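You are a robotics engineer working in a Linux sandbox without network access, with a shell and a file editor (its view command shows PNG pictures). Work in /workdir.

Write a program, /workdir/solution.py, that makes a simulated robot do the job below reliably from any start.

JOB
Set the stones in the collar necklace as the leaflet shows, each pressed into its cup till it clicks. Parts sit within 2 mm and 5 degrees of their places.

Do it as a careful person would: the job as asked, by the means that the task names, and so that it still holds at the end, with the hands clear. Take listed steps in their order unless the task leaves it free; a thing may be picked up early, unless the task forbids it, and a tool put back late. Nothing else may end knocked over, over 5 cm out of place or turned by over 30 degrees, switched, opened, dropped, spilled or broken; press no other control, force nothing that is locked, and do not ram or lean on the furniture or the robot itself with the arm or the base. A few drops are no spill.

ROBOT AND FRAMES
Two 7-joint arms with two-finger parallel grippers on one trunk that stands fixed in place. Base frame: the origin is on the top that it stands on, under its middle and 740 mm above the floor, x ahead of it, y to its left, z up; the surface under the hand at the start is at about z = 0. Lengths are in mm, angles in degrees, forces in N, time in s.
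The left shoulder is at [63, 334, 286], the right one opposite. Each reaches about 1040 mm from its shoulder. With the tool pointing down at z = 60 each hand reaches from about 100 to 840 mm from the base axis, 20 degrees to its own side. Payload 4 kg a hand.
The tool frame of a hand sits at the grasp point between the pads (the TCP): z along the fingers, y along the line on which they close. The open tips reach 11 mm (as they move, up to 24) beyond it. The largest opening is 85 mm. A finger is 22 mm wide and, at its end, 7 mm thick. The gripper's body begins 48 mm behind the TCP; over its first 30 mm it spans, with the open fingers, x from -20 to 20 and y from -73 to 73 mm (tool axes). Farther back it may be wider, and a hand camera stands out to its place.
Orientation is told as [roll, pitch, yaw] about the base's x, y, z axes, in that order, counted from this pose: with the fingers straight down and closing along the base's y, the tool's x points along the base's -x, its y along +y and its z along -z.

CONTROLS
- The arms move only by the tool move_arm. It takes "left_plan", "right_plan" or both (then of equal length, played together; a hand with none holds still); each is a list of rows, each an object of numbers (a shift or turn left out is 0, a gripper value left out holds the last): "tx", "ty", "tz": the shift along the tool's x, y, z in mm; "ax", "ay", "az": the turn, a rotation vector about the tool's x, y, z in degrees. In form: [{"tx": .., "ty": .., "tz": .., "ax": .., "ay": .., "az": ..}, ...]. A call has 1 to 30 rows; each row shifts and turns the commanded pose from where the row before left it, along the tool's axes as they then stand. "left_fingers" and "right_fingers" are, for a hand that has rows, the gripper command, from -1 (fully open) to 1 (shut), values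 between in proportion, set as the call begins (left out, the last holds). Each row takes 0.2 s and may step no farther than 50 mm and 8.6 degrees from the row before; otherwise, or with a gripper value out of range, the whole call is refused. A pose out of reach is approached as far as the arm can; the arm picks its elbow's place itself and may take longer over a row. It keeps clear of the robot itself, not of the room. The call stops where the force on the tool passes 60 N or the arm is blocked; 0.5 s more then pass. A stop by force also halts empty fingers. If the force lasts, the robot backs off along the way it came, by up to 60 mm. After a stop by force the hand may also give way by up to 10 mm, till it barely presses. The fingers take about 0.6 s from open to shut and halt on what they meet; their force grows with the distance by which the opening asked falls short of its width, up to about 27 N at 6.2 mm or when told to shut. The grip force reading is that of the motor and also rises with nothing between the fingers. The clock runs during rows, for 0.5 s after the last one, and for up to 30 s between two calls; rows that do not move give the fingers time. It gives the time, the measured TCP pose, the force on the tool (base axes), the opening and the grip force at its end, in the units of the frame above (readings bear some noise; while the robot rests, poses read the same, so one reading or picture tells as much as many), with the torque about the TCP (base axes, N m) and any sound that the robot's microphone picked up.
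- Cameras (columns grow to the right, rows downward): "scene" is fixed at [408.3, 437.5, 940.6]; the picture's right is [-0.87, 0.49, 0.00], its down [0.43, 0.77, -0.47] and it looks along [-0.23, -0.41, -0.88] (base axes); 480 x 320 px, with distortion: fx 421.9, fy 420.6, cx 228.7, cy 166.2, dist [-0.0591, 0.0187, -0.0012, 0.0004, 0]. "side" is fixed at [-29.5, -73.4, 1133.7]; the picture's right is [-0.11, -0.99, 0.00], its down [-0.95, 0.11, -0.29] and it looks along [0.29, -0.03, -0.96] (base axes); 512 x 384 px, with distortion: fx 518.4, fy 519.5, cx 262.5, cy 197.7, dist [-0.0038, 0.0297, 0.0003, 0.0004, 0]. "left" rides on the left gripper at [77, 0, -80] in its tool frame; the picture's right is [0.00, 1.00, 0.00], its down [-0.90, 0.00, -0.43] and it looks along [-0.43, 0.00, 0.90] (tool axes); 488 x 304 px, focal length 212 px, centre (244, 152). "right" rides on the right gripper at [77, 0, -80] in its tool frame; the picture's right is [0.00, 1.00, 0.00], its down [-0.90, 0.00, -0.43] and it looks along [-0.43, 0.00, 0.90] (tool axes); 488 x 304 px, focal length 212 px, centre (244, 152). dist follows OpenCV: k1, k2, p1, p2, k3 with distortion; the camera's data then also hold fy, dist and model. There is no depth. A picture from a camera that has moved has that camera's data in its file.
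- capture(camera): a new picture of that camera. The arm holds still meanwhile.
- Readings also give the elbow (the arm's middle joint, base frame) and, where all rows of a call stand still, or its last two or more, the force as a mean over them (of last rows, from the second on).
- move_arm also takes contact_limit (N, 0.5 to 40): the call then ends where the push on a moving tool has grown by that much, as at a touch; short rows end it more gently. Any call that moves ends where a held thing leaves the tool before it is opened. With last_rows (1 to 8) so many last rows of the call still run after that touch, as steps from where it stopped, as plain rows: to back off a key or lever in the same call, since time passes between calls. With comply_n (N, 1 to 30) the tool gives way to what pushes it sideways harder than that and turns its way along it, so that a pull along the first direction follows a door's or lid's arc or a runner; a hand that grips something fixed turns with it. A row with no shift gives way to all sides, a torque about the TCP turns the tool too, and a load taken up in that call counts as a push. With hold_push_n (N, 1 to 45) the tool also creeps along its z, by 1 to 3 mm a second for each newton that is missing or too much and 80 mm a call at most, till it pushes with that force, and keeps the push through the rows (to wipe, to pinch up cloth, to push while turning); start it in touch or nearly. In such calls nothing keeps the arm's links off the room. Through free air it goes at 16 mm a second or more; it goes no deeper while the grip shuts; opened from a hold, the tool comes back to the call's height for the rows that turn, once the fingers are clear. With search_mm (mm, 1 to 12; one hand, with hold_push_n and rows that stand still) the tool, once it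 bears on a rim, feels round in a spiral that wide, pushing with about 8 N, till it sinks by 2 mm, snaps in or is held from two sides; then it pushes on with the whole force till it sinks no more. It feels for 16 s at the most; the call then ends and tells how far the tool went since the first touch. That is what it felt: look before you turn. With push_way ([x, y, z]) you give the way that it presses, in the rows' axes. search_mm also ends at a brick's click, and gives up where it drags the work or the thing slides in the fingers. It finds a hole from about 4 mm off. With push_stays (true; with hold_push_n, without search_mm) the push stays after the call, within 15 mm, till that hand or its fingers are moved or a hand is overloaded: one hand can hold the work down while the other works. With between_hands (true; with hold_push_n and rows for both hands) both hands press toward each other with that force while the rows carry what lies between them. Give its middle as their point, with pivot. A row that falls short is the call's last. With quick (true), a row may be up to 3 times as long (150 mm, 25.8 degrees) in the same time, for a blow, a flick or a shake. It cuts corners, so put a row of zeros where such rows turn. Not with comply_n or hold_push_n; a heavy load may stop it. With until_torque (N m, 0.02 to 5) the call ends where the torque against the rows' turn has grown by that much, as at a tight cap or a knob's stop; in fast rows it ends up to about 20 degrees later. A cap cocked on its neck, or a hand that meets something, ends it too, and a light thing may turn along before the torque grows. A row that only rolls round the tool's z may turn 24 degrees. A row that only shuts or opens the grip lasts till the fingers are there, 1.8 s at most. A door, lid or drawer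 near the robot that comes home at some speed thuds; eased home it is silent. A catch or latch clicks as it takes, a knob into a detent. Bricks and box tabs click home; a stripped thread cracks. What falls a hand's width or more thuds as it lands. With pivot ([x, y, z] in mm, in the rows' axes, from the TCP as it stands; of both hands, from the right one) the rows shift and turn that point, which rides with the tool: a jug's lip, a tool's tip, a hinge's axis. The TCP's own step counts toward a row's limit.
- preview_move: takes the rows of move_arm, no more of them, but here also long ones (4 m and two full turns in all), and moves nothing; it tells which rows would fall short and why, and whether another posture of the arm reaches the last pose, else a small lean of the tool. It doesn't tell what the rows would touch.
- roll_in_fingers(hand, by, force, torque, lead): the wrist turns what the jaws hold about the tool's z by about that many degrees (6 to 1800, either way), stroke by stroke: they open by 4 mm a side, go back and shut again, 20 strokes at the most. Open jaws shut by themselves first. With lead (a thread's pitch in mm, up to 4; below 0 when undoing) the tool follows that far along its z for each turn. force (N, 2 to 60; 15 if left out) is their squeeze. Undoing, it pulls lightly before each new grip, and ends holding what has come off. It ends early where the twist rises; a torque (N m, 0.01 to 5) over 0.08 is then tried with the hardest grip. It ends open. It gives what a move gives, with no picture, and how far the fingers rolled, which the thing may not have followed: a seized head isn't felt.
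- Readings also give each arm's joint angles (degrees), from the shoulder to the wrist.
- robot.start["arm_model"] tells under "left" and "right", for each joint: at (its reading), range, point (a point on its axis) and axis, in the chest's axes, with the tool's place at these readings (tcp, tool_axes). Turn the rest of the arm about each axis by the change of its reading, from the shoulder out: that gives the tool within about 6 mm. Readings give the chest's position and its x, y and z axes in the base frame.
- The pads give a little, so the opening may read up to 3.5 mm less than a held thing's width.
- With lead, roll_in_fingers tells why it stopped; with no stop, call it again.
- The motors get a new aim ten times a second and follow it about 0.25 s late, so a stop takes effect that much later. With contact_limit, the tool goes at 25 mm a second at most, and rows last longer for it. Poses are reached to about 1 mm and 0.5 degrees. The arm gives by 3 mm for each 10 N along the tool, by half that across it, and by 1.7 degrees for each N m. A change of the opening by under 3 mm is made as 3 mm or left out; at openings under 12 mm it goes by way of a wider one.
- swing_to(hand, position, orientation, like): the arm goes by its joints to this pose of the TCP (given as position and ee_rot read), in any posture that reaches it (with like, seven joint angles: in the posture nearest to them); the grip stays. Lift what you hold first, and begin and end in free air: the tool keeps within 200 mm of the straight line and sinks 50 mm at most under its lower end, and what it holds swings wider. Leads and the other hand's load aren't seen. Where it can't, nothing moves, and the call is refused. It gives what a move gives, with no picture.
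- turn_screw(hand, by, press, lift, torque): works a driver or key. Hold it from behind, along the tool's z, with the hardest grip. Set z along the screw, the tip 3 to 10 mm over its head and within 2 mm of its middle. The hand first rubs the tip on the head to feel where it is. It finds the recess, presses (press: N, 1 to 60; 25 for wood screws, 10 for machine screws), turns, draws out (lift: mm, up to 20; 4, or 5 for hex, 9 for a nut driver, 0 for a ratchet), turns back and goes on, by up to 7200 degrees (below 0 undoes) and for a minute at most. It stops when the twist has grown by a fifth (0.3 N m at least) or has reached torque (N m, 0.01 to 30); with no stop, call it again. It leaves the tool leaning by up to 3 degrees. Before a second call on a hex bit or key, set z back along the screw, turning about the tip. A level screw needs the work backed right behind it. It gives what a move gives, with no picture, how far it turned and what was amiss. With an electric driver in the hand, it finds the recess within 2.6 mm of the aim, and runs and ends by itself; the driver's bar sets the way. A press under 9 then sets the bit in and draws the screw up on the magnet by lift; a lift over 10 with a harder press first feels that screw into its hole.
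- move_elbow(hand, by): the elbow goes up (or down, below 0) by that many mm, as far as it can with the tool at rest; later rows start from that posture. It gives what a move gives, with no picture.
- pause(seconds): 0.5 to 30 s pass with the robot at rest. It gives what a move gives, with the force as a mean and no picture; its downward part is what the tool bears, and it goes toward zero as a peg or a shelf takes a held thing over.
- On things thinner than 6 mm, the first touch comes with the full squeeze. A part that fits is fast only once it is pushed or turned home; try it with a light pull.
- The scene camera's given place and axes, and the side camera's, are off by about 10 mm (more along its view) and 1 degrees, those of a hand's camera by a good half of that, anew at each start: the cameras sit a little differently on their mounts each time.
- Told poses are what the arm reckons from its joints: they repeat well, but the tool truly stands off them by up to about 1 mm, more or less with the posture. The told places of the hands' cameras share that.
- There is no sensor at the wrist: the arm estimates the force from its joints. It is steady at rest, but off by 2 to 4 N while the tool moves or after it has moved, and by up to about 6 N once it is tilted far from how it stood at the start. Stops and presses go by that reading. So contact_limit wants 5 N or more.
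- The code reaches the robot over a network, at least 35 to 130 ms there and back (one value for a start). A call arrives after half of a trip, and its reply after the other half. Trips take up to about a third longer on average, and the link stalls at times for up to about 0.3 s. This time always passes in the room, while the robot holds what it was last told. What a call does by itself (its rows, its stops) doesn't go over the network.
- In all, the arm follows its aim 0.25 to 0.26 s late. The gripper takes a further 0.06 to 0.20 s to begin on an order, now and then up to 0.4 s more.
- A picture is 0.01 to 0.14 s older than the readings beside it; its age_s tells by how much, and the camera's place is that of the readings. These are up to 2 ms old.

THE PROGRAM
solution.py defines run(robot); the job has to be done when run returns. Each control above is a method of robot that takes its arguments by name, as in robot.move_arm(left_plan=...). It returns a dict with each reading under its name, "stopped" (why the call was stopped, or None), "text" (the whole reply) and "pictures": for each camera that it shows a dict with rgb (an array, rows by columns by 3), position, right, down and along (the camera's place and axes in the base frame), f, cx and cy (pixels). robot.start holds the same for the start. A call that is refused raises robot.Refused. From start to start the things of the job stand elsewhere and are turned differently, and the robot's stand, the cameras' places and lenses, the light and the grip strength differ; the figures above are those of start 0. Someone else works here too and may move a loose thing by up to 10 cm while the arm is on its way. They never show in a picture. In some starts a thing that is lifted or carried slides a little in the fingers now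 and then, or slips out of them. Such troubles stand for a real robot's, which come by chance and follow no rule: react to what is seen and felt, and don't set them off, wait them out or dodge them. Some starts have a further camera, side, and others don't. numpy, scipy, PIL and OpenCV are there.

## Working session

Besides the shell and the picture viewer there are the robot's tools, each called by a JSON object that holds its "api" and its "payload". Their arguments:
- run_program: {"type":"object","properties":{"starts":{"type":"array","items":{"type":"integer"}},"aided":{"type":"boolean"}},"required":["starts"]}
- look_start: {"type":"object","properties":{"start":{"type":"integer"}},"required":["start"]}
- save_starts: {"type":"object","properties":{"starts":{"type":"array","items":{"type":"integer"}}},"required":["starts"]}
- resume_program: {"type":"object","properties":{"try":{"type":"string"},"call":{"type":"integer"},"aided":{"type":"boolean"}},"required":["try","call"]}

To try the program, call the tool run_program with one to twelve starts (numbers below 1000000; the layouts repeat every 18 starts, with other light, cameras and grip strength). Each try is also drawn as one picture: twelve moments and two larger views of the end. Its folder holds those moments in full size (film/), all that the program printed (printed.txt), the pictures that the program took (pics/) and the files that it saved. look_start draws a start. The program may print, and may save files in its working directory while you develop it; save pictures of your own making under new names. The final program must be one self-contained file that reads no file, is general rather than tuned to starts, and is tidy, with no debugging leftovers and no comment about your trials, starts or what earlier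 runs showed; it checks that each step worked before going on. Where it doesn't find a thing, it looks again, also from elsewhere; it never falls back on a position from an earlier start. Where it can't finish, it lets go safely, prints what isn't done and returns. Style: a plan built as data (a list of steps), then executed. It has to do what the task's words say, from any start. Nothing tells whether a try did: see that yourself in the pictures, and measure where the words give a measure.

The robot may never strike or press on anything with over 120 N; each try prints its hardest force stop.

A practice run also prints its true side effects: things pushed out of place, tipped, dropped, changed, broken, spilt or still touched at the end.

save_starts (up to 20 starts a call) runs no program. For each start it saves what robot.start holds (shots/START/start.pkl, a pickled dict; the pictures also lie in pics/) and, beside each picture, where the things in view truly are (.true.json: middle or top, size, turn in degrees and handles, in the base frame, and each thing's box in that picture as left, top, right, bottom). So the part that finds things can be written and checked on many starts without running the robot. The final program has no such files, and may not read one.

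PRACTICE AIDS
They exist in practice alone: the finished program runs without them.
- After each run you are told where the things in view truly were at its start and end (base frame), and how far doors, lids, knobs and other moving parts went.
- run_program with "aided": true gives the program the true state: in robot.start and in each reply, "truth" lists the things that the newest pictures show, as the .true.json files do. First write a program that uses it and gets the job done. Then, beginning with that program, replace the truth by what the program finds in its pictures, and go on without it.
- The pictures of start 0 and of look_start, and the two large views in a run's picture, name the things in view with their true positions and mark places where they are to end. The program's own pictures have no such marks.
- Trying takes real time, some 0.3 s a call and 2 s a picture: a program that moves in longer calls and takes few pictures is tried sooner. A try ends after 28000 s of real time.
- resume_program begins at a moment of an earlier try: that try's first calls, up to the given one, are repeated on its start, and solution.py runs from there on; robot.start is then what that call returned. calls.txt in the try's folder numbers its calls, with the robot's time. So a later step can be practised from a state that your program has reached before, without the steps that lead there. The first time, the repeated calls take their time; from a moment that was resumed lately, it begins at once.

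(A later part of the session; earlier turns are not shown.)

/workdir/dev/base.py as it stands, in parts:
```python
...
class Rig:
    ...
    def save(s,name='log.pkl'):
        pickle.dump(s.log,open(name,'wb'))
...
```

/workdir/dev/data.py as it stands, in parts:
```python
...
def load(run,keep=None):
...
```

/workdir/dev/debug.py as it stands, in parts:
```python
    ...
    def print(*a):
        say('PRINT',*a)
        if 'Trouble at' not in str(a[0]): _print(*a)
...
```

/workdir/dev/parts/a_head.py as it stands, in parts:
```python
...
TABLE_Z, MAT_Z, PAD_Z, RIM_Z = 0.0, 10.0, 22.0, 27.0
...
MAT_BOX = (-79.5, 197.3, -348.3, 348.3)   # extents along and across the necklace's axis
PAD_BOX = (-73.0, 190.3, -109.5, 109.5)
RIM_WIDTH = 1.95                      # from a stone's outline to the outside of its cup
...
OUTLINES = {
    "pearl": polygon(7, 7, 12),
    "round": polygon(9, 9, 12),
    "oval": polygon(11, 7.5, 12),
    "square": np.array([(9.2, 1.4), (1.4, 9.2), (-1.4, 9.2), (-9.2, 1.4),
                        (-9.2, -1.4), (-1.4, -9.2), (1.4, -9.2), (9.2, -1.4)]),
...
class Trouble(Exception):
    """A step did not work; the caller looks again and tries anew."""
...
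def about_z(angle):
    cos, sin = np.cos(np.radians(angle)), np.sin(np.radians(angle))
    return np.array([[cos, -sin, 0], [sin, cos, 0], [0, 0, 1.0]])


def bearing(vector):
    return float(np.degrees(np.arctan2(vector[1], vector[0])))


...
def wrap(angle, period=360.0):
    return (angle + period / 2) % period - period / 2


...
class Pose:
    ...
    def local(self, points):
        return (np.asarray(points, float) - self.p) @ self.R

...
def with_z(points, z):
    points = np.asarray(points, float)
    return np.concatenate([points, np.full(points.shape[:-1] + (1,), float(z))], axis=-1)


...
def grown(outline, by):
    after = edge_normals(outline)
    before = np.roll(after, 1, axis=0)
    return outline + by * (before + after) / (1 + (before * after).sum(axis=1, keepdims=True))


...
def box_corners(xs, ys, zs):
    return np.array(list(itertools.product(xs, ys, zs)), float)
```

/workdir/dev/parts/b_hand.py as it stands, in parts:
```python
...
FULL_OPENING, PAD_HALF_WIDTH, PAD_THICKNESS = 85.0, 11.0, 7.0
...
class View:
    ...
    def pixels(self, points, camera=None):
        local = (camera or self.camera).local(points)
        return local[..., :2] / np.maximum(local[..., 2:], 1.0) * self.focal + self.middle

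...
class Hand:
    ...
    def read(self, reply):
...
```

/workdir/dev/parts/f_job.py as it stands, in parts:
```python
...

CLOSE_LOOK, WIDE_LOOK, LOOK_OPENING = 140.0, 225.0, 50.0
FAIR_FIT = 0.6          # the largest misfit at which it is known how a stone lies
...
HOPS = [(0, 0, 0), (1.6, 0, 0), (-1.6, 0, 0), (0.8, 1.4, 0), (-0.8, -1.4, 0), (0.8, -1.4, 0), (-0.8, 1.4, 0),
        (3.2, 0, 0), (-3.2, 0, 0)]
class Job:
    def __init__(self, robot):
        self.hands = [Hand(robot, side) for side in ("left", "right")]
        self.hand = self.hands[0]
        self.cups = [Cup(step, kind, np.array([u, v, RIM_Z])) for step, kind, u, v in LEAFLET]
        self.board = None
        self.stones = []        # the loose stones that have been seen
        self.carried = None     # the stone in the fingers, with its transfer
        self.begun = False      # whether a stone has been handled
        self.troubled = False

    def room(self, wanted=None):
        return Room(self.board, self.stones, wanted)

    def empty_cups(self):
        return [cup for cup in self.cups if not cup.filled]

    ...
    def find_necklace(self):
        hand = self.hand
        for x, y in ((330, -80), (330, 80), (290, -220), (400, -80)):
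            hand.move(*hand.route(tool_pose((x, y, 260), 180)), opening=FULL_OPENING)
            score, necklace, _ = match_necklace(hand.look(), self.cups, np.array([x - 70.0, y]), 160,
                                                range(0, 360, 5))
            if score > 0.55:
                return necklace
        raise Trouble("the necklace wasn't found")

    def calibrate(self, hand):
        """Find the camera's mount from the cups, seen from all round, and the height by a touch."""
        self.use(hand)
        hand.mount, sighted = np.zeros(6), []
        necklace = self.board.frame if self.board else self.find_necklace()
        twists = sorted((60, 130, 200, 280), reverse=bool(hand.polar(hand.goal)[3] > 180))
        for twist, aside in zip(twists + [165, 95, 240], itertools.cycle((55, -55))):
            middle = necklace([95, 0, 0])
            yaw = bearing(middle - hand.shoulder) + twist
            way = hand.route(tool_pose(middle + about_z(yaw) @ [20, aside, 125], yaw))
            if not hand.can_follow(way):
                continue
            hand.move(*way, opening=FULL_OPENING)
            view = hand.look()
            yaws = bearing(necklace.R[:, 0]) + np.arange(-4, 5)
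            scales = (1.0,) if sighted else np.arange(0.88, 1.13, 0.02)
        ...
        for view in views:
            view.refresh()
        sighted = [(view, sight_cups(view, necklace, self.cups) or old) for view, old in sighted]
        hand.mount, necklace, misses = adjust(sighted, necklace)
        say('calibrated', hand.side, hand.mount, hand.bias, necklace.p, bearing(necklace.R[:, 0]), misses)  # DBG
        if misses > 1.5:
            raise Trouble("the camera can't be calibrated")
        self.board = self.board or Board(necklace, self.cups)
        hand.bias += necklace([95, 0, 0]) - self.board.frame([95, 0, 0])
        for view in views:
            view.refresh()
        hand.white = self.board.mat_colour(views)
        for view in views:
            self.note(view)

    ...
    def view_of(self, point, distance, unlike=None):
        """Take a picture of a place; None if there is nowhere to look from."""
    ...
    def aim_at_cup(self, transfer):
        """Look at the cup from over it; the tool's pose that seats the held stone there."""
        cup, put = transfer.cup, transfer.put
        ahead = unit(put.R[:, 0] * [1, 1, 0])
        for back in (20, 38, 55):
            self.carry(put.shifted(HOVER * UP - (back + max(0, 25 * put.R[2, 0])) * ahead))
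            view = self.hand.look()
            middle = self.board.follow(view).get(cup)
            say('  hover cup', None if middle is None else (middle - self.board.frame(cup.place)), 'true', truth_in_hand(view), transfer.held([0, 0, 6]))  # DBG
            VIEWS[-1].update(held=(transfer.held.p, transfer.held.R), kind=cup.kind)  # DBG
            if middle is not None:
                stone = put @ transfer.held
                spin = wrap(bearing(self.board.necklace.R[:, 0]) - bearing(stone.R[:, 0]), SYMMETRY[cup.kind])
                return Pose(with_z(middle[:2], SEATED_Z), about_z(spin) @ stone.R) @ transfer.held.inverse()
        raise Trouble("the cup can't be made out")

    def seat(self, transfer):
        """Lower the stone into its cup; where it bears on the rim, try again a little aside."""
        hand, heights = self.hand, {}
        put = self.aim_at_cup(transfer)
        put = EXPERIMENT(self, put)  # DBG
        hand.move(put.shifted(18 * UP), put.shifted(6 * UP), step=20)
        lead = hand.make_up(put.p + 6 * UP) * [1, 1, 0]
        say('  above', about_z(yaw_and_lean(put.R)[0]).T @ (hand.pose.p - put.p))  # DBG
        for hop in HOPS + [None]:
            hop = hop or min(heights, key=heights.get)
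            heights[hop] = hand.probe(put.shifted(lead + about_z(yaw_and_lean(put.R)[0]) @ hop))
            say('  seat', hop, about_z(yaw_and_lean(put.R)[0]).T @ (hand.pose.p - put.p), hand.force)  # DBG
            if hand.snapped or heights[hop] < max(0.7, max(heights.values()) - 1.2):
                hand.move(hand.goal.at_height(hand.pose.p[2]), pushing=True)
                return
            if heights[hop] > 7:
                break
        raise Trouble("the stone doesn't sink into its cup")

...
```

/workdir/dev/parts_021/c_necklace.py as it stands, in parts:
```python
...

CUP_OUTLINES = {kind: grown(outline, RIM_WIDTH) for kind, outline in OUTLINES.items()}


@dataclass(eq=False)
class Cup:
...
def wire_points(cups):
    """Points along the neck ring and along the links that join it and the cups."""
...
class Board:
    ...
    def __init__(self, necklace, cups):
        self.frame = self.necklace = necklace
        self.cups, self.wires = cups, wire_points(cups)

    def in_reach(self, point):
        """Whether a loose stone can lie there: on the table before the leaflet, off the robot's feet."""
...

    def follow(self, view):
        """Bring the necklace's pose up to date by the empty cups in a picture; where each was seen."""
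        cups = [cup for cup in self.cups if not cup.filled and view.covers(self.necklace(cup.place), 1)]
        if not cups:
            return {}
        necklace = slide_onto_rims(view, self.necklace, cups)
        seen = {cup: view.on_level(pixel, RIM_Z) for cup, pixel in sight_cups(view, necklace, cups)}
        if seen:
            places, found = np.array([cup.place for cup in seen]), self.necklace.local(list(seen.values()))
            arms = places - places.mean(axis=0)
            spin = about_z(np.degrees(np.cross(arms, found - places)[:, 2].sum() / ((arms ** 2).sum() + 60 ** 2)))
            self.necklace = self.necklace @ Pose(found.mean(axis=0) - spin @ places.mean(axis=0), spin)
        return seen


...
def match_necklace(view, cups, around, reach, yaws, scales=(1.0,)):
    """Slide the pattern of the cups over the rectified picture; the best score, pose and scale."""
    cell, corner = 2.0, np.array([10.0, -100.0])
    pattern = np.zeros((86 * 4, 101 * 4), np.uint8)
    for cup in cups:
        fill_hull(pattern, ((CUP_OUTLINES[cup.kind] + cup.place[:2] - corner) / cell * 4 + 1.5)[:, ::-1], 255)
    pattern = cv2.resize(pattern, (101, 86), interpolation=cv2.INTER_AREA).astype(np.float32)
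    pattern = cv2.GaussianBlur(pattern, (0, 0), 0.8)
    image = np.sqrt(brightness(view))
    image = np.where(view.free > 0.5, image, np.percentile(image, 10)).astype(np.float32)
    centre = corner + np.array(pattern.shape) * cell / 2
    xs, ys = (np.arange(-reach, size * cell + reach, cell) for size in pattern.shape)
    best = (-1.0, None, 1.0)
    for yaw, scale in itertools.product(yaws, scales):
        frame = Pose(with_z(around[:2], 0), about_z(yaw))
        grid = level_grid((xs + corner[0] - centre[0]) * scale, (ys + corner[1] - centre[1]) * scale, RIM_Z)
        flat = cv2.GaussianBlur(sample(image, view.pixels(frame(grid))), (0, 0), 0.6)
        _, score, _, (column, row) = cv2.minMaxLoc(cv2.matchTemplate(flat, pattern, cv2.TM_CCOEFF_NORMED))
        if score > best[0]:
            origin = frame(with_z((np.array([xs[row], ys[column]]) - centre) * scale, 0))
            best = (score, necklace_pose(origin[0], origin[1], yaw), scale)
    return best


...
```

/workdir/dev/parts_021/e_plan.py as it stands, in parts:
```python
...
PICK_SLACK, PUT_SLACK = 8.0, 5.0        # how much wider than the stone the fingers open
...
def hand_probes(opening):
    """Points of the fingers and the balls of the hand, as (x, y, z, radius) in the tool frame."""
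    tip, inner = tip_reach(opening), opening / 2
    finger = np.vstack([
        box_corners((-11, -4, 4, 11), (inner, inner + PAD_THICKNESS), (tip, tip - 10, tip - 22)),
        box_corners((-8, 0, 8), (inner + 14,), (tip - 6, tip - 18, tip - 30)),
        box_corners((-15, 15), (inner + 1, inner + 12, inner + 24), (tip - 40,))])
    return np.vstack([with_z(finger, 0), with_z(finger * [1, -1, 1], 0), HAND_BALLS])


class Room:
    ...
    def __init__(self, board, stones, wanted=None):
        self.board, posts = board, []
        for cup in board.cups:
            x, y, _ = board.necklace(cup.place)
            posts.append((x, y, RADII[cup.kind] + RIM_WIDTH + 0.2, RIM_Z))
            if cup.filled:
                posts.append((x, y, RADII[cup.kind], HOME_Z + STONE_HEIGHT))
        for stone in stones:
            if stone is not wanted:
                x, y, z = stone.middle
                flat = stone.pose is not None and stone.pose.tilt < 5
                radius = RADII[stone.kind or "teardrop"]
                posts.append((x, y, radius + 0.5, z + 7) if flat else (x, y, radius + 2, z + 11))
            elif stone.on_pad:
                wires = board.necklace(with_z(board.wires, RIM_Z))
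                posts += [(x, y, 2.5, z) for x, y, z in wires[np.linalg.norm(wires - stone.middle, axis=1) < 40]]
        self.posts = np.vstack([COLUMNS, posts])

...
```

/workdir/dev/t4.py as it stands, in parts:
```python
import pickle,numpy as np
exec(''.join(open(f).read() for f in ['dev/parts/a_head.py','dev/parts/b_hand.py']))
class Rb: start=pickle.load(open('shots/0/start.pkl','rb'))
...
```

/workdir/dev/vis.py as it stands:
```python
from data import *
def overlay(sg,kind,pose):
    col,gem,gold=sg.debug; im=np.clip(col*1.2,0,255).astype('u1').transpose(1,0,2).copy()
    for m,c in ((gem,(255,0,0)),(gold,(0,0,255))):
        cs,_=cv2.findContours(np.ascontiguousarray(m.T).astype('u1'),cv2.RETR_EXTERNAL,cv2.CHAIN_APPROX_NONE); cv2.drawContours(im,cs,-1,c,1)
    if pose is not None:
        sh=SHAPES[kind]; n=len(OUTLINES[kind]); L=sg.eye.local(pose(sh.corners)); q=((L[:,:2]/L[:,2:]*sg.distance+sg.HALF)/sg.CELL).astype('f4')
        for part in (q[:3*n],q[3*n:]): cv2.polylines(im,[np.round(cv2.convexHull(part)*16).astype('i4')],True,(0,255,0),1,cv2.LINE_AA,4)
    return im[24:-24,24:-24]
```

```bash
cd /workdir/dev; cat > t18.py <<'E'
from t6 import *
out=[]
for v in load('023_start41',lambda e:e['tag'] in (417,420,431,442,454)):
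    b=v.board; im=cv2.resize(v.rgb,None,fx=2,fy=2,interpolation=cv2.INTER_CUBIC)
    for z in (0,MAT_Z):
        C=np.array([(MAT_BOX[i],MAT_BOX[j],z) for i,j in ((0,2),(1,2),(1,3),(0,3),(0,2))])
        P=np.vstack([np.linspace(a,c,200) for a,c in zip(C,C[1:])]); P=b.frame(P); P=P[v.camera.local(P)[:,2]>30]
        for p in v.pixels(P): cv2.circle(im,tuple(int(x) for x in (p+0.5)*2),0,(255,0,0) if z else (0,255,0),-1)
    print(v.tag,v.tool.p,v.e['joints'],b.frame.p,bearing(b.frame.R[:,0]),b.frame([[197.3,-348.3,0],[197.3,348.3,0]]),[ (t['name'],t['centre']) for t in v.truth if 'stone' not in t['name']])
    out.append(im)
save('a.png',np.vstack([np.hstack([o[:,200:800] for o in out[:2]]),np.hstack([o[:,200:800] for o in out[2:4]])]))
d=pickle.load(open('../runs/023_start41/log.pkl','rb'))
for r in d['err']:
    if 419<=r[0]<=449: print(r)
E
python t18.py
```

```text
417 [143.83 166.9   65.03] [67.8, 44.6, -20.7, 92.0, 20.1, 47.5, -5.4] [ 352.36 -117.86    0.  ] 179.9139593177795 [[ 155.58  230.73    0.  ]
 [ 154.53 -465.87    0.  ]] [('collar necklace', [296.0, -118.0, 25.0])]
420 [137.83 225.8   59.53] [87.9, 48.8, 10.9, 79.8, -10.0, 52.7, -105.7] [ 352.36 -117.86    0.  ] 179.9139593177795 [[ 155.58  230.73    0.  ]
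 [ 154.53 -465.87    0.  ]] [('collar necklace', [296.0, -118.0, 25.0])]
431 [138.43 226.5   61.43] [88.0, 48.6, 11.1, 80.0, -10.4, 52.6, -105.7] [ 352.36 -117.86    0.  ] 179.9139593177795 [[ 155.58  230.73    0.  ]
 [ 154.53 -465.87    0.  ]] [('collar necklace', [296.0, -118.0, 25.0])]
442 [137.93 226.3   60.53] [87.9, 48.7, 10.9, 80.0, -10.2, 52.5, -104.3] [ 352.36 -117.86    0.  ] 179.9139593177795 [[ 155.58  230.73    0.  ]
 [ 154.53 -465.87    0.  ]] [('collar necklace', [296.0, -118.0, 25.0])]
454 [171.03 184.3   73.03] [82.3, 43.7, 7.8, 87.8, -7.1, 49.1, -90.2] [ 352.36 -117.86    0.  ] 179.9139593177795 [[ 155.58  230.73    0.  ]
 [ 154.53 -465.87    0.  ]] [('collar necklace', [295.0, -122.0, 25.0])]
(419, 'right', array([-0.01, -0.6 , -2.13]), array([-0.46, -0.19, -0.05]), 19, 6)
(422, 'right', array([ 0.46, -0.38, -0.83]), array([-0.5 , -0.05, -0.18]), 2, 6)
(425, 'right', array([-0.58, -0.25,  0.13]), array([-0.16, -0.26, -0.18]), 3, 2)
(427, 'right', array([-0.26,  0.25, -0.77]), array([-0.29, -0.29, -0.16]), 11, 3)
(430, 'right', array([ 0.59,  0.19, -0.23]), array([-0.14, -0.03,  0.04]), 11, 4)
(433, 'right', array([ 0.58, -0.28, -0.33]), array([-0.05, -0.09, -0.31]), 2, 5)
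(436, 'right', array([-0.06, -0.16, -0.27]), array([-0.1 , -0.17, -0.11]), 3, 2)
(438, 'right', array([ 0.37, -0.2 , -0.27]), array([-0.34, -0.21, -0.03]), 11, 3)
(441, 'right', array([0.43, 0.08, 0.27]), array([-0.22,  0.01, -0.  ]), 11, 4)
(444, 'right', array([ 0.06, -0.16,  0.07]), array([-0.14, -0.04,  0.1 ]), 2, 5)
(445, 'right', array([-0.24,  1.44, -0.53]), array([-0.14, -0.04,  0.2 ]), 6, 6)
(446, 'right', array([1.56, 4.14, 0.17]), array([ 0.57, -0.21,  0.4 ]), 1, 6)
(448, 'right', array([-0.26, -0.68, -0.13]), array([-0.32, -0.16, -0.1 ]), 7, 6)
(449, 'right', array([0.14, 0.02, 0.67]), array([-0.1 , -0.17, -0.1 ]), 6, 6)
```

View /workdir/dev/a.png

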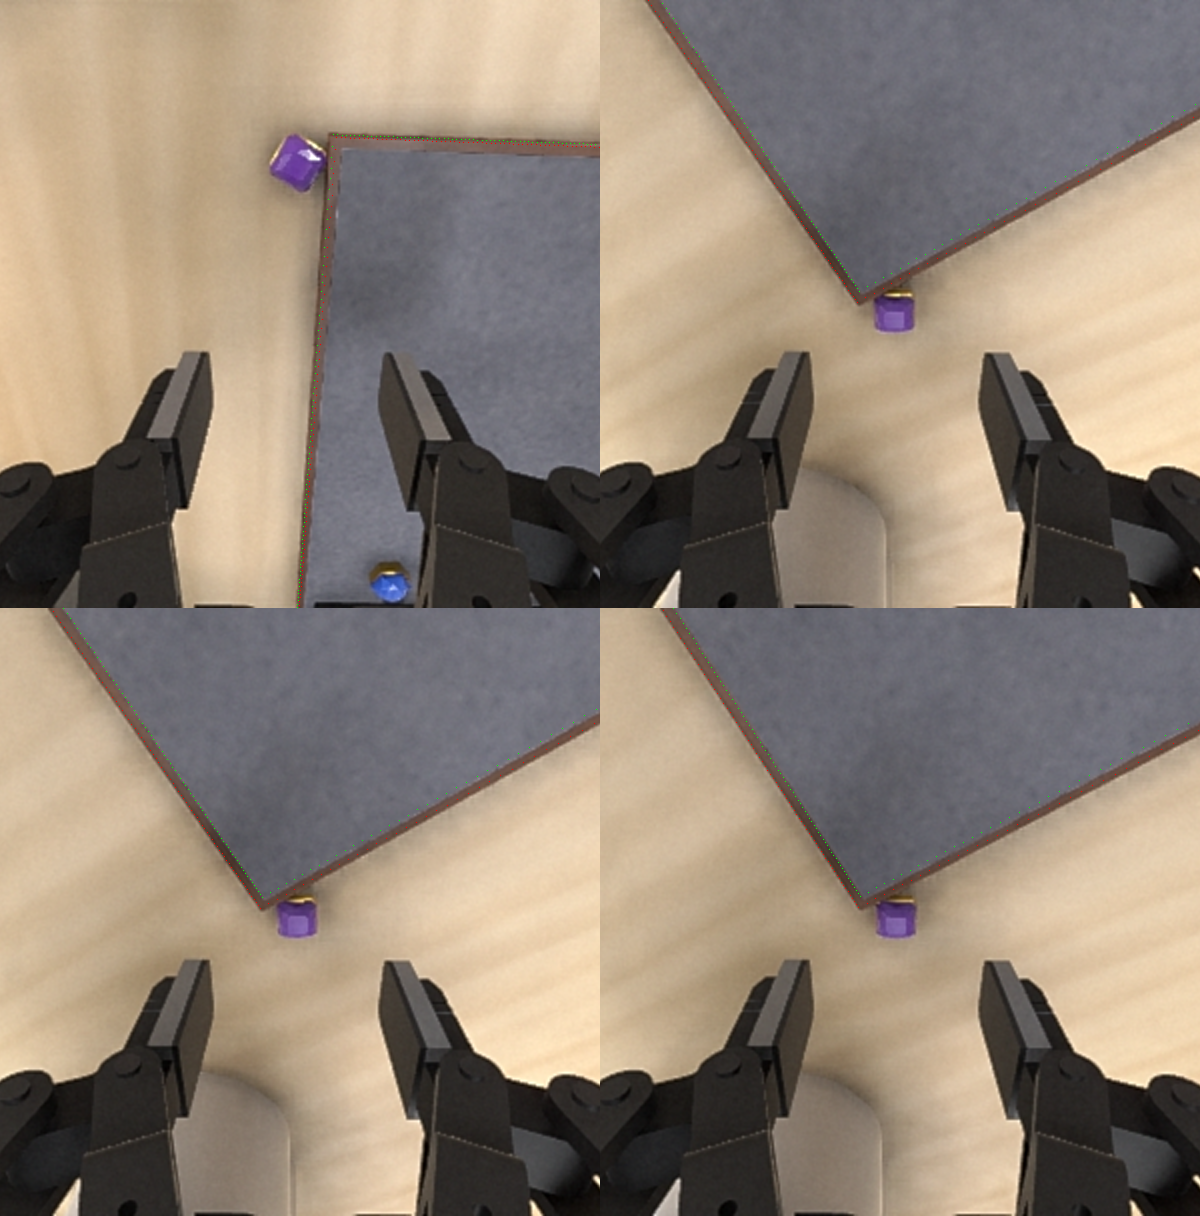

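```bash
cd /workdir/dev; python - <<'E'
def sub(f,a,b):
    s=open(f).read(); assert s.count(a)==1,(f,a,s.count(a)); open(f,'w').write(s.replace(a,b))
A='parts/a_head.py';H='parts/b_hand.py'; N='parts/c_necklace.py'; S='parts/d_stones.py'; J='parts/f_job.py'; P='parts/e_plan.py'
sub(P,'''    """Points of the fingers and the balls of the hand, as (x, y, z, radius) in the tool frame."""
''','''    """Points of the fingers and of their closing way, and the hand's balls: (x, y, z, radius)."""
''')
sub(P,'''        box_corners((-11, -4, 4, 11), (inner, inner + PAD_THICKNESS), (tip, tip - 10, tip - 22)),
''','''        box_corners((-11, -4, 4, 11), (inner, inner + PAD_THICKNESS), (tip, tip - 10, tip - 22)),
        box_corners((-11, 11), (inner - PICK_SLACK / 2, inner + PAD_THICKNESS / 2), (tip,)),
''')
sub(P,'''        self.board, posts = board, []
''','''        self.board, posts = board, []
        for box, top in ((MAT_BOX, MAT_Z), (PAD_BOX, PAD_Z)):
            posts += [(x, y, 2.5, top) for x, y, _ in board.frame(box_corners(box[:2], box[2:], (0,)))]
''')
sub(J,'''        for hop in HOPS + [None]:
            hop = hop or min(heights, key=heights.get)
''','''        for hop in HOPS + [None]:
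            if hop is None:     # back to the middle of the lowest places
                hop = tuple(np.mean([key for key in heights if heights[key] < min(heights.values()) + 0.5], axis=0))
''')
sub(J,'''        raise Trouble("the cup can't be made out")
''','''        self.board.lost = True
        raise Trouble("the cup can't be made out")
''')
sub(N,'''        self.cups, self.wires = cups, wire_points(cups)
''','''        self.cups, self.wires = cups, wire_points(cups)
        self.lost = False       # a cup wasn't where it was expected
''')
sub(N,'''    def follow(self, view):
''','''    def relocate(self, view):
        """Move the whole board to where a picture shows the necklace, if that is far from where it was."""
        middle, yaw = self.necklace(NECKLACE_MIDDLE), bearing(self.necklace.R[:, 0])
        score, necklace, _ = match_necklace(view, self.cups, middle, 110, yaw + np.arange(-30, 31, 2))
        if score > FAIR_MATCH and np.linalg.norm(necklace(NECKLACE_MIDDLE) - middle) > 6:
            self.frame = self.necklace = necklace
        self.lost = False

    def follow(self, view):
''')
sub(N,'''CUP_OUTLINES = {kind: grown(outline, RIM_WIDTH) for kind, outline in OUTLINES.items()}
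''','''CUP_OUTLINES = {kind: grown(outline, RIM_WIDTH) for kind, outline in OUTLINES.items()}
NECKLACE_MIDDLE = np.array([95.0, 0.0, 0.0])
FAIR_MATCH = 0.55       # the least score at which the pattern of the cups counts as found
''')
sub(J,"if score > 0.55:","if score > FAIR_MATCH:")
sub(J,"middle = necklace([95, 0, 0])","middle = necklace(NECKLACE_MIDDLE)")
sub(J,"hand.bias += necklace([95, 0, 0]) - self.board.frame([95, 0, 0])","hand.bias += necklace(NECKLACE_MIDDLE) - self.board.frame(NECKLACE_MIDDLE)")
sub(J,'''        self.troubled = False
        if carried is not None:
''','''        self.troubled = False
        if carried is not None and self.board.lost:
            view = self.view_of(self.board.necklace(NECKLACE_MIDDLE), FAR_LOOK)
            if view is not None:
                self.board.relocate(view)
        if carried is not None:
''')
sub(J,"CLOSE_LOOK, WIDE_LOOK, LOOK_OPENING = 140.0, 225.0, 50.0","CLOSE_LOOK, WIDE_LOOK, FAR_LOOK, LOOK_OPENING = 140.0, 225.0, 300.0, 50.0")
E
cat > t19.py <<'E'
from t6 import *
rng=np.random.default_rng(0)
for r in ('023_start36','023_start41','023_start49','023_start53'):
    tags=[int(l.split()[0][1:]) for l in open(f'../runs/{r}/dbg.txt') if '  check' in l]
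    for v in load(r,lambda e:e['tag'] in tags):
        b=v.board; true=b.necklace; m=true(NECKLACE_MIDDLE)
        d=with_z(rng.uniform(-70,70,2),0); b.necklace=Pose(true.p+d,about_z(rng.uniform(-15,15))@true.R)
        t=time.time(); sc,n,_=match_necklace(v,b.cups,b.necklace(NECKLACE_MIDDLE),110,bearing(b.necklace.R[:,0])+np.arange(-30,31,2))
        print(r,v.tag,sum(c.filled for c in b.cups),round(sc,2),n(NECKLACE_MIDDLE)-m,round(wrap(bearing(n.R[:,0])-bearing(true.R[:,0])),1),round(time.time()-t,2))
E
python t19.py; cat p3.py | head -60
```

```text
023_start36 178 4 0.81 [-1.25 -0.78  0.  ] 0.2 0.08
023_start36 263 7 0.62 [0.88 0.56 0.  ] -1.6 0.08
023_start36 366 11 0.46 [ 1.65  1.1  -0.  ] -0.7 0.08
023_start36 413 13 0.48 [0.13 0.54 0.  ] -0.9 0.07
023_start36 469 15 1.0 [142.61 -62.43   0.  ] -23.1 0.07
023_start41 156 4 0.6 [ 1.  -0.8 -0. ] -0.8 0.08
023_start41 159 4 0.88 [-0.19 -0.67 -0.  ] -0.2 0.07
023_start41 269 7 0.62 [ 0.73 -0.2   0.  ] 0.4 0.07
023_start41 390 11 0.52 [ 1.68 -0.04  0.  ] 0.9 0.07
023_start41 477 13 0.45 [-1.12  0.57  0.  ] 0.5 0.07
023_start41 564 15 0.69 [ 0.99 -0.19  0.  ] -0.9 0.09
023_start49 147 4 0.61 [ 0.56 -0.28  0.  ] 0.3 0.07
023_start49 269 7 0.79 [0.92 0.11 0.  ] -1.0 0.08
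023_start49 386 11 0.74 [-0.26  0.13 -0.  ] 0.7 0.07
023_start49 435 13 0.61 [ 0.08 -0.51  0.  ] 0.7 0.08
023_start49 493 15 1.0 [157.95  15.54   0.  ] -10.3 0.07
023_start53 175 4 0.85 [ 0.09 -0.17  0.  ] 0.6 0.08
023_start53 268 7 0.65 [-0.16 -0.21  0.  ] 0.8 0.07
023_start53 422 11 0.7 [-0.09  0.6   0.  ] 0.5 0.07
023_start53 474 13 0.58 [ 1.03 -0.95  0.  ] 0.6 0.08
023_start53 530 15 0.15 [-141.97  -72.6     0.  ] -20.3 0.07
# simulate chains of transfers for tilted stones in all yaws at given places
from p1 import *
def chain(s,kind,P,tilt,yaw,verbose=False):
    job=Job(Rb); job.board=Board(necklace_pose(351.5 if s in(0,5,12,15) else 401.5,-118,180),job.cups)
    for h in job.hands: h.parked=True
    job.stones=[x for x in layout(s) if np.linalg.norm(x.middle[:2]-P[:2])>22]
    rest=[r for (t,_),r in SHAPES[kind].rests.items() if t==tilt][0]
    pose=standing_on(SHAPES[kind],about_z(yaw)@rest,P,float(job.board.floor_under(P)))
    cup=[c for c in job.cups if c.kind==kind][-1]; hist=[]
    for i in range(7):
        st=Stone(kind,pose(MIDDLE),pose); job.stones.append(st); T=None
        for aim in (['turn'] if st.pose.tilt>12 else ['set'])+["shift","rescue"]:
            T=[t for t in plan_transfers(st,aim,cup if aim=='set' else None,job.hands,job.room(st))][:4]
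            T=[t for t in T if feasible(job.room(st),t)=='.....']
            if T: break
        if not T: return hist+['FAIL']
        t=T[0]; hist.append(f'{aim}:{t.hand.side[0]}{t.cost:.0f}')
        if aim=='set': return hist
        job.stones.remove(st); q=t.put@t.held
        R=q.R if q.tilt>35 else about_z(bearing(q.R[:,0]))
        pose=standing_on(SHAPES[kind],R,q(MIDDLE),MAT_Z)
    return hist+['LOOP']
if __name__=='__main__':
  for s,kind,P,tilt in eval(sys.argv[1]):
    for yaw in range(0,360,int(sys.argv[2])):
        t0=time.time(); print(s,kind,P,tilt,yaw,*chain(s,kind,np.array([*P,10.]),tilt,yaw),f'{time.time()-t0:.0f}s',flush=True)
```

```bash
cd /workdir/dev; python - <<'E'
def sub(f,a,b):
    s=open(f).read(); assert s.count(a)==1,(f,a,s.count(a)); open(f,'w').write(s.replace(a,b))
N='parts/c_necklace.py'; J='parts/f_job.py'
sub(N,'''FAIR_MATCH = 0.55       # the least score at which the pattern of the cups counts as found
''','')
sub(N,"score > FAIR_MATCH","score > 0.4")
sub(J,"score > FAIR_MATCH","score > 0.55")
sub(N,'''        _, score, _, (column, row)''','''        flat[::2, ::2] += 0.3       # a grain that keeps blank parts from matching
        _, score, _, (column, row)''')
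E
python t19.py | awk '{print $1,$2,$3,$4,$5,$6,$7,$8,$9}' | grep " 15 "; cat p1.py | head -50
```

```text
023_start36 469 15 0.15 [ -4.57 -180.61 0. ]
023_start41 564 15 0.69 [ 0.99 -0.19 0. ]
023_start49 493 15 0.28 [-2.07 0.77 0. ] -0.3
023_start53 530 15 0.15 [-141.97 -72.6 0. ] -20.3
from data import *
import json,time
class Rb: start=pickle.load(open('../shots/0/start.pkl','rb'))
def layout(s):
    T={}
    for f in glob.glob(f'../shots/{s}/pics/*.true.json')+glob.glob(f'../shots/{s+18}/pics/*.true.json'):
        for t in json.load(open(f))['things']:
            if 'stone' in t['name']: T[tuple(t['centre'])]=t
    out=[]
    for c,t in T.items():
        k=t['name'].split()[0]; R=about_z(t['yaw']-90)@turn([0,t['tilt'],0]); c=np.array(c,float)
        p=standing_on(SHAPES[k],R,c,10 if c[2]>13 else 0); out.append(Stone(k,p(MIDDLE),p))
    if s==15 and not any(x.middle[0]<30 for x in out):
        p=Pose(np.array([13,-241,0.]),about_z(10)); out.append(Stone('round',p(MIDDLE),p))
    return out
def feasible(room,t):
    h=t.hand; start=tool_pose([300,0,90],bearing([300,0,0]-h.shoulder)+180)
    W=[room.way(h,a,b,o) for a,b,o in ((start,t.pick.shifted(HOVER*UP),LOOK_OPENING),(t.pick.shifted(HOVER*UP),t.pick,30),(t.pick,t.put.shifted(HOVER*UP),30),(t.put.shifted(HOVER*UP),t.put,30),(t.put.shifted(18*UP),start,50))]
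    return ''.join('.' if w else 'X' for w in W)
if __name__=='__main__':
  for s in map(int,sys.argv[1:]):
    job=Job(Rb); job.board=Board(necklace_pose(351.5 if s in(0,5,12,15) else 401.5,-118,180),job.cups); job.stones=layout(s)
    for h in job.hands: h.parked=True
    line=[]
    for cup in job.cups:
        st=[x for x in job.stones if x.kind==cup.kind]
        if not st: continue
        st=st[0]; t0=time.time()
        for aim in (['turn'] if st.pose.tilt>12 else ['set'])+["shift","rescue"]:
            T=plan_transfers(st,aim,cup if aim=='set' else None,job.hands,job.room(st))
            if T: break
        t=T[0] if T else None
        w=[feasible(job.room(st),t) for t in T[:1]]
        if w!=['.....']: w=[feasible(job.room(st),t) for t in T[:6]]
        vp=[len(viewpoints(h,st.middle,140,job.room())) for h in job.hands]
        if not t or aim!='set' or t.cost>6 or len(w)!=1 or len(T)<4 or sum(vp)<10:
            print(s,st.kind,st.middle.round(),round(st.pose.tilt),aim,len(T),t and (t.hand.side,round(t.cost,1),round(t.hand.polar(t.pick)[5]),round(t.hand.polar(t.put)[5]),fmt(t.held.p),round(t.width,1)),*w,vp)
        line.append(f"{t.hand.side[0]}{round(t.hand.polar(t.pick)[5])}" if t else '--')
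        job.stones.remove(st); cup.filled=True
    print(s,' '.join(line))
```

```bash
cd /workdir/dev; (python p1.py 0 1 2 3 4 5 6 7 8 > o1.txt & python p1.py 9 10 11 12 13 14 15 16 17 > o2.txt; wait); cat o1.txt o2.txt | cut -c1-170; python p3.py "[(5,'square',(144,223),0),(5,'oval',(146,200),0),(5,'hexagon',(165,243),0)]" 30
```

```text
0 round [ 183. -429.   15.] 0 set 8 ('left', np.float64(6.3), 20, 20, '[-8.75 -0.00 27.6]', 17.4) ..... [32, 0]
0 oval [ 237. -377.   15.] 0 set 9 ('left', np.float64(5.4), 10, 10, '[-8.13 -0.00 27.2]', 14.8) ...X. ..... ..... ...X. ...X. ..... [79, 2]
0 oval [ 237. -429.   15.] 0 set 6 ('right', np.float64(6.1), -10, -10, '[8.13 0.00 27.2]', 14.8) ..... [39, 16]
0 r-10 r0 r0 r-10 l0 l0 l20 r0 l10 r-10 l0 r-10 r0 l0 r0
1 round [ 233. -429.   15.] 0 set 10 ('right', np.float64(6.1), -10, -10, '[4.13 0.00 27.9]', 17.4) ..... [38, 14]
1 oval [226. 254.   7.] 180 turn 14 ('left', np.float64(6.7), -25, 65, '[-5.04 -0.00 19.4]', 20.5) ..X.X .X... .X... ..X.X ..... .X... [2, 204]
1 r0 r0 r0 r0 l-10 l0 r-10 l-25 r-10 r-10 l20 r0 r0 l0 r0
2 round [ 233. -429.   15.] 0 set 10 ('right', np.float64(6.1), -10, -10, '[4.13 0.00 27.9]', 17.4) ..... [38, 14]
2 square [179. 122.   7.] 180 turn 6 ('left', np.float64(5.5), -20, 70, '[-6.25 -0.00 18.8]', 15.0) ..X.X ..... ..X.X ..X.X ..... ..... [102, 226]
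2 r0 r0 r0 r0 l0 l-10 r-10 r0 r-10 r-10 l20 l-20 r0 l0 r0
3 round [ 233. -429.   15.] 0 set 10 ('right', np.float64(6.1), -10, -10, '[4.13 0.00 27.9]', 17.4) ..... [38, 14]
3 r0 r0 l0 r0 l0 l0 r-10 r0 r-10 r-10 l20 r0 r0 l0 r0
4 pearl [190.  89.   7.] 90 turn 7 ('right', np.float64(6.6), 47, -15, '[-2.51 -0.00 25.3]', 14.0) ..... [140, 223]
4 round [ 233. -429.   15.] 0 set 10 ('right', np.float64(6.1), -10, -10, '[4.13 0.00 27.9]', 17.4) ..... [38, 14]
4 l0 r47 r0 r0 l-10 l-10 r-10 l0 r-10 r-10 l20 r0 r0 l0 l0
5 round [  47. -245.    5.] 0 set 3 ('left', np.float64(6.3), -20, -20, '[8.75 -0.00 27.6]', 17.4) X.X.. ..... ..... [41, 0]
5 round [ 183. -429.   15.] 0 set 8 ('left', np.float64(6.3), 20, 20, '[-8.75 -0.00 27.6]', 17.4) ..... [32, 0]
5 oval [ 237. -377.   15.] 0 set 9 ('left', np.float64(5.4), 10, 10, '[-8.13 -0.00 27.2]', 14.8) ...X. ..... ..... ...X. ...X. ..... [79, 2]
5 oval [ 237. -429.   15.] 0 set 6 ('right', np.float64(6.1), -10, -10, '[8.13 0.00 27.2]', 14.8) ..... [39, 16]
5 square [144. 223.   5.] 0 set 4 ('right', np.float64(7.4), -10, -10, '[8.13 0.00 27.1]', 18.4) ..... [0, 185]
5 r0 r0 r0 r0 l-20 l-10 l20 r-20 l10 r-10 l0 r-10 r-10 l0 l0
6 round [ 233. -429.   15.] 0 set 10 ('right', np.float64(6.1), -10, -10, '[4.13 0.00 27.9]', 17.4) ..... [38, 14]
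6 hexagon [196. 226.  11.] 50 turn 14 ('right', np.float64(3.0), 50, 0, '[-7.50 -0.00 24.6]', 18.2) ..... [0, 216]
6 r0 r0 r0 r0 l-10 l-10 r-10 r0 r-10 r-10 l20 r-10 r0 l0 r50
7 round [ 233. -429.   15.] 0 set 10 ('right', np.float64(6.1), -10, -10, '[4.13 0.00 27.9]', 17.4) ..... [38, 14]
7 r0 r0 r0 r0 l0 l0 r-10 r0 r-10 r-10 l20 r0 r0 l0 r0
8 pearl [196. 271.   7.] 90 shift 1 ('right', np.float64(3.5), 0, 0, '[11.2 0.00 19.4]', 14.0) .X... [0, 178]
8 round [  88. -247.    5.] 0 set 2 ('left', np.float64(6.4), -20, -20, '[8.75 0.00 27.6]', 17.4) ...X. ...X. [42, 0]
8 round [ 233. -429.   15.] 0 set 10 ('right', np.float64(6.1), -10, -10, '[4.13 0.00 27.9]', 17.4) ..... [38, 14]
8 r0 r0 r0 r0 l0 l-20 r-10 r0 r-10 r-10 l20 l0 r0 l0 r0
9 round [ 126. -289.    5.] 0 set 2 ('left', np.float64(6.1), -20, -20, '[8.75 -0.00 27.6]', 17.4) ..... [32, 0]
9 round [ 233. -429.   15.] 0 set 10 ('right', np.float64(6.1), -10, -10, '[4.13 0.00 27.9]', 17.4) ..... [38, 14]
9 r0 r0 r0 r0 l-20 l0 r-10 r0 r-10 r-10 l20 r0 r0 l0 r0
10 pearl [169.  72.   7.] 90 turn 6 ('right', np.float64(5.7), -5, 57, '[-11.1 0.00 20.2]', 14.0) ..... [131, 202]
10 round [  81. -256.    5.] 0 set 2 ('left', np.float64(7.3), -20, -20, '[8.75 0.00 27.6]', 17.4) ..... [32, 0]
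10 round [ 233. -429.   15.] 0 set 10 ('right', np.float64(6.1), -10, -10, '[4.13 0.00 27.9]', 17.4) ..... [38, 14]
10 r0 r0 r0 r-5 l-20 l-10 r-10 r0 r-10 r-10 l20 r0 r0 l0 r0
11 round [ 233. -429.   15.] 0 set 10 ('right', np.float64(6.1), -10, -10, '[4.13 0.00 27.9]', 17.4) ..... [38, 14]
11 r0 l0 r0 r0 l0 l-10 r-10 r0 r-10 r-10 l20 r0 r0 l0 r0
12 round [ 183. -429.   15.] 0 set 8 ('left', np.float64(6.3), 20, 20, '[-8.75 -0.00 27.6]', 17.4) ..... [32, 0]
12 oval [ 237. -377.   15.] 0 set 9 ('left', np.float64(5.4), 10, 10, '[-8.13 -0.00 27.2]', 14.8) ...X. ..... ..... ...X. ...X. ..... [79, 2]
12 oval [ 237. -429.   15.] 0 set 6 ('right', np.float64(6.1), -10, -10, '[8.13 0.00 27.2]', 14.8) ..... [39, 16]
12 r0 r0 r0 r-10 l0 l0 l20 l0 l10 r-10 l0 r-10 r0 l0 r-10
13 round [ 179. -322.    7.] 180 turn 16 ('left', np.float64(5.8), 60, -30, '[-0.34 -0.00 21.2]', 17.4) ..... [94, 0]
13 round [ 233. -429.   15.] 0 set 10 ('right', np.float64(6.1), -10, -10, '[4.13 0.00 27.9]', 17.4) ..... [38, 14]
13 r0 r0 r0 r0 l60 l-10 r-10 r0 r-10 r-10 l20 r0 r0 l0 r0
14 pearl [189.  30.   7.] 90 turn 2 ('right', np.float64(6.5), 0, 62, '[-11.2 -0.00 19.4]', 14.0) ..... [176, 196]
14 round [ 233. -429.   15.] 0 set 10 ('right', np.float64(6.1), -10, -10, '[4.13 0.00 27.9]', 17.4) ..... [38, 14]
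14 r0 r0 r0 r0 l0 l0 r-10 r0 r-10 r-10 l20 r0 r0 l0 r0
15 pearl [130.  92.   7.] 180 turn 8 ('left', np.float64(5.8), 70, -20, '[-0.07 0.00 22.0]', 13.5) X.X.. ..... ..... ..X.X ..X.X ..... [85, 195]
15 pearl [191. 264.   7.] 90 turn 4 ('right', np.float64(5.5), -10, 65, '[-11.1 0.00 22.1]', 14.0) ..... [0, 183]
15 round [ 183. -429.   15.] 0 set 8 ('left', np.float64(6.3), 20, 20, '[-8.75 -0.00 27.6]', 17.4) ..... [32, 0]
15 oval [ 237. -377.   15.] 0 set 9 ('left', np.float64(5.4), 10, 10, '[-8.13 -0.00 27.2]', 14.8) ...X. ..... ..... ...X. ...X. ..... [79, 2]
15 oval [ 237. -429.   15.] 0 set 6 ('right', np.float64(6.1), -10, -10, '[8.13 0.00 27.2]', 14.8) ..... [39, 16]
15 l70 r0 r-10 r0 l-10 l-10 l20 r0 l10 r-10 l0 l0 r0 l0 r0
16 round [ 233. -429.   15.] 0 set 10 ('right', np.float64(6.1), -10, -10, '[4.13 0.00 27.9]', 17.4) ..... [38, 14]
16 r0 r0 r0 r0 l-10 l0 r-10 r0 r-10 r-10 l20 r0 r0 l0 l0
17 round [ 233. -429.   15.] 0 set 10 ('right', np.float64(6.1), -10, -10, '[4.13 0.00 27.9]', 17.4) ..... [38, 14]
17 r0 r0 r0 r0 l-10 l-10 r-10 r0 r-10 r-10 l20 r0 r0 l0 r0
5 square (144, 223) 0 0 set:r6 0s
5 square (144, 223) 0 30 set:r5 0s
5 square (144, 223) 0 60 set:r5 0s
5 square (144, 223) 0 90 set:r6 0s
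5 square (144, 223) 0 120 set:r5 0s
5 square (144, 223) 0 150 set:r5 0s
5 square (144, 223) 0 180 set:r6 0s
5 square (144, 223) 0 210 set:r5 0s
5 square (144, 223) 0 240 set:r5 0s
5 square (144, 223) 0 270 set:r6 0s
5 square (144, 223) 0 300 set:r5 0s
5 square (144, 223) 0 330 set:r5 0s
5 oval (146, 200) 0 0 FAIL 1s
5 oval (146, 200) 0 30 FAIL 1s
5 oval (146, 200) 0 60 FAIL 1s
5 oval (146, 200) 0 90 FAIL 1s
5 oval (146, 200) 0 120 FAIL 1s
5 oval (146, 200) 0 150 FAIL 1s
5 oval (146, 200) 0 180 FAIL 1s
5 oval (146, 200) 0 210 FAIL 1s
5 oval (146, 200) 0 240 FAIL 1s
5 oval (146, 200) 0 270 FAIL 1s
5 oval (146, 200) 0 300 FAIL 1s
5 oval (146, 200) 0 330 FAIL 1s
5 hexagon (165, 243) 0 0 rescue:r4 set:r4 2s
5 hexagon (165, 243) 0 30 set:r5 0s
5 hexagon (165, 243) 0 60 rescue:r4 set:r4 2s
5 hexagon (165, 243) 0 90 set:r5 0s
5 hexagon (165, 243) 0 120 rescue:r4 set:r4 2s
5 hexagon (165, 243) 0 150 set:r5 0s
5 hexagon (165, 243) 0 180 rescue:r4 set:r4 2s
5 hexagon (165, 243) 0 210 set:r5 0s
5 hexagon (165, 243) 0 240 rescue:r4 set:r4 2s
5 hexagon (165, 243) 0 270 set:r5 0s
5 hexagon (165, 243) 0 300 rescue:r4 set:r4 2s
5 hexagon (165, 243) 0 330 set:r5 0s
```

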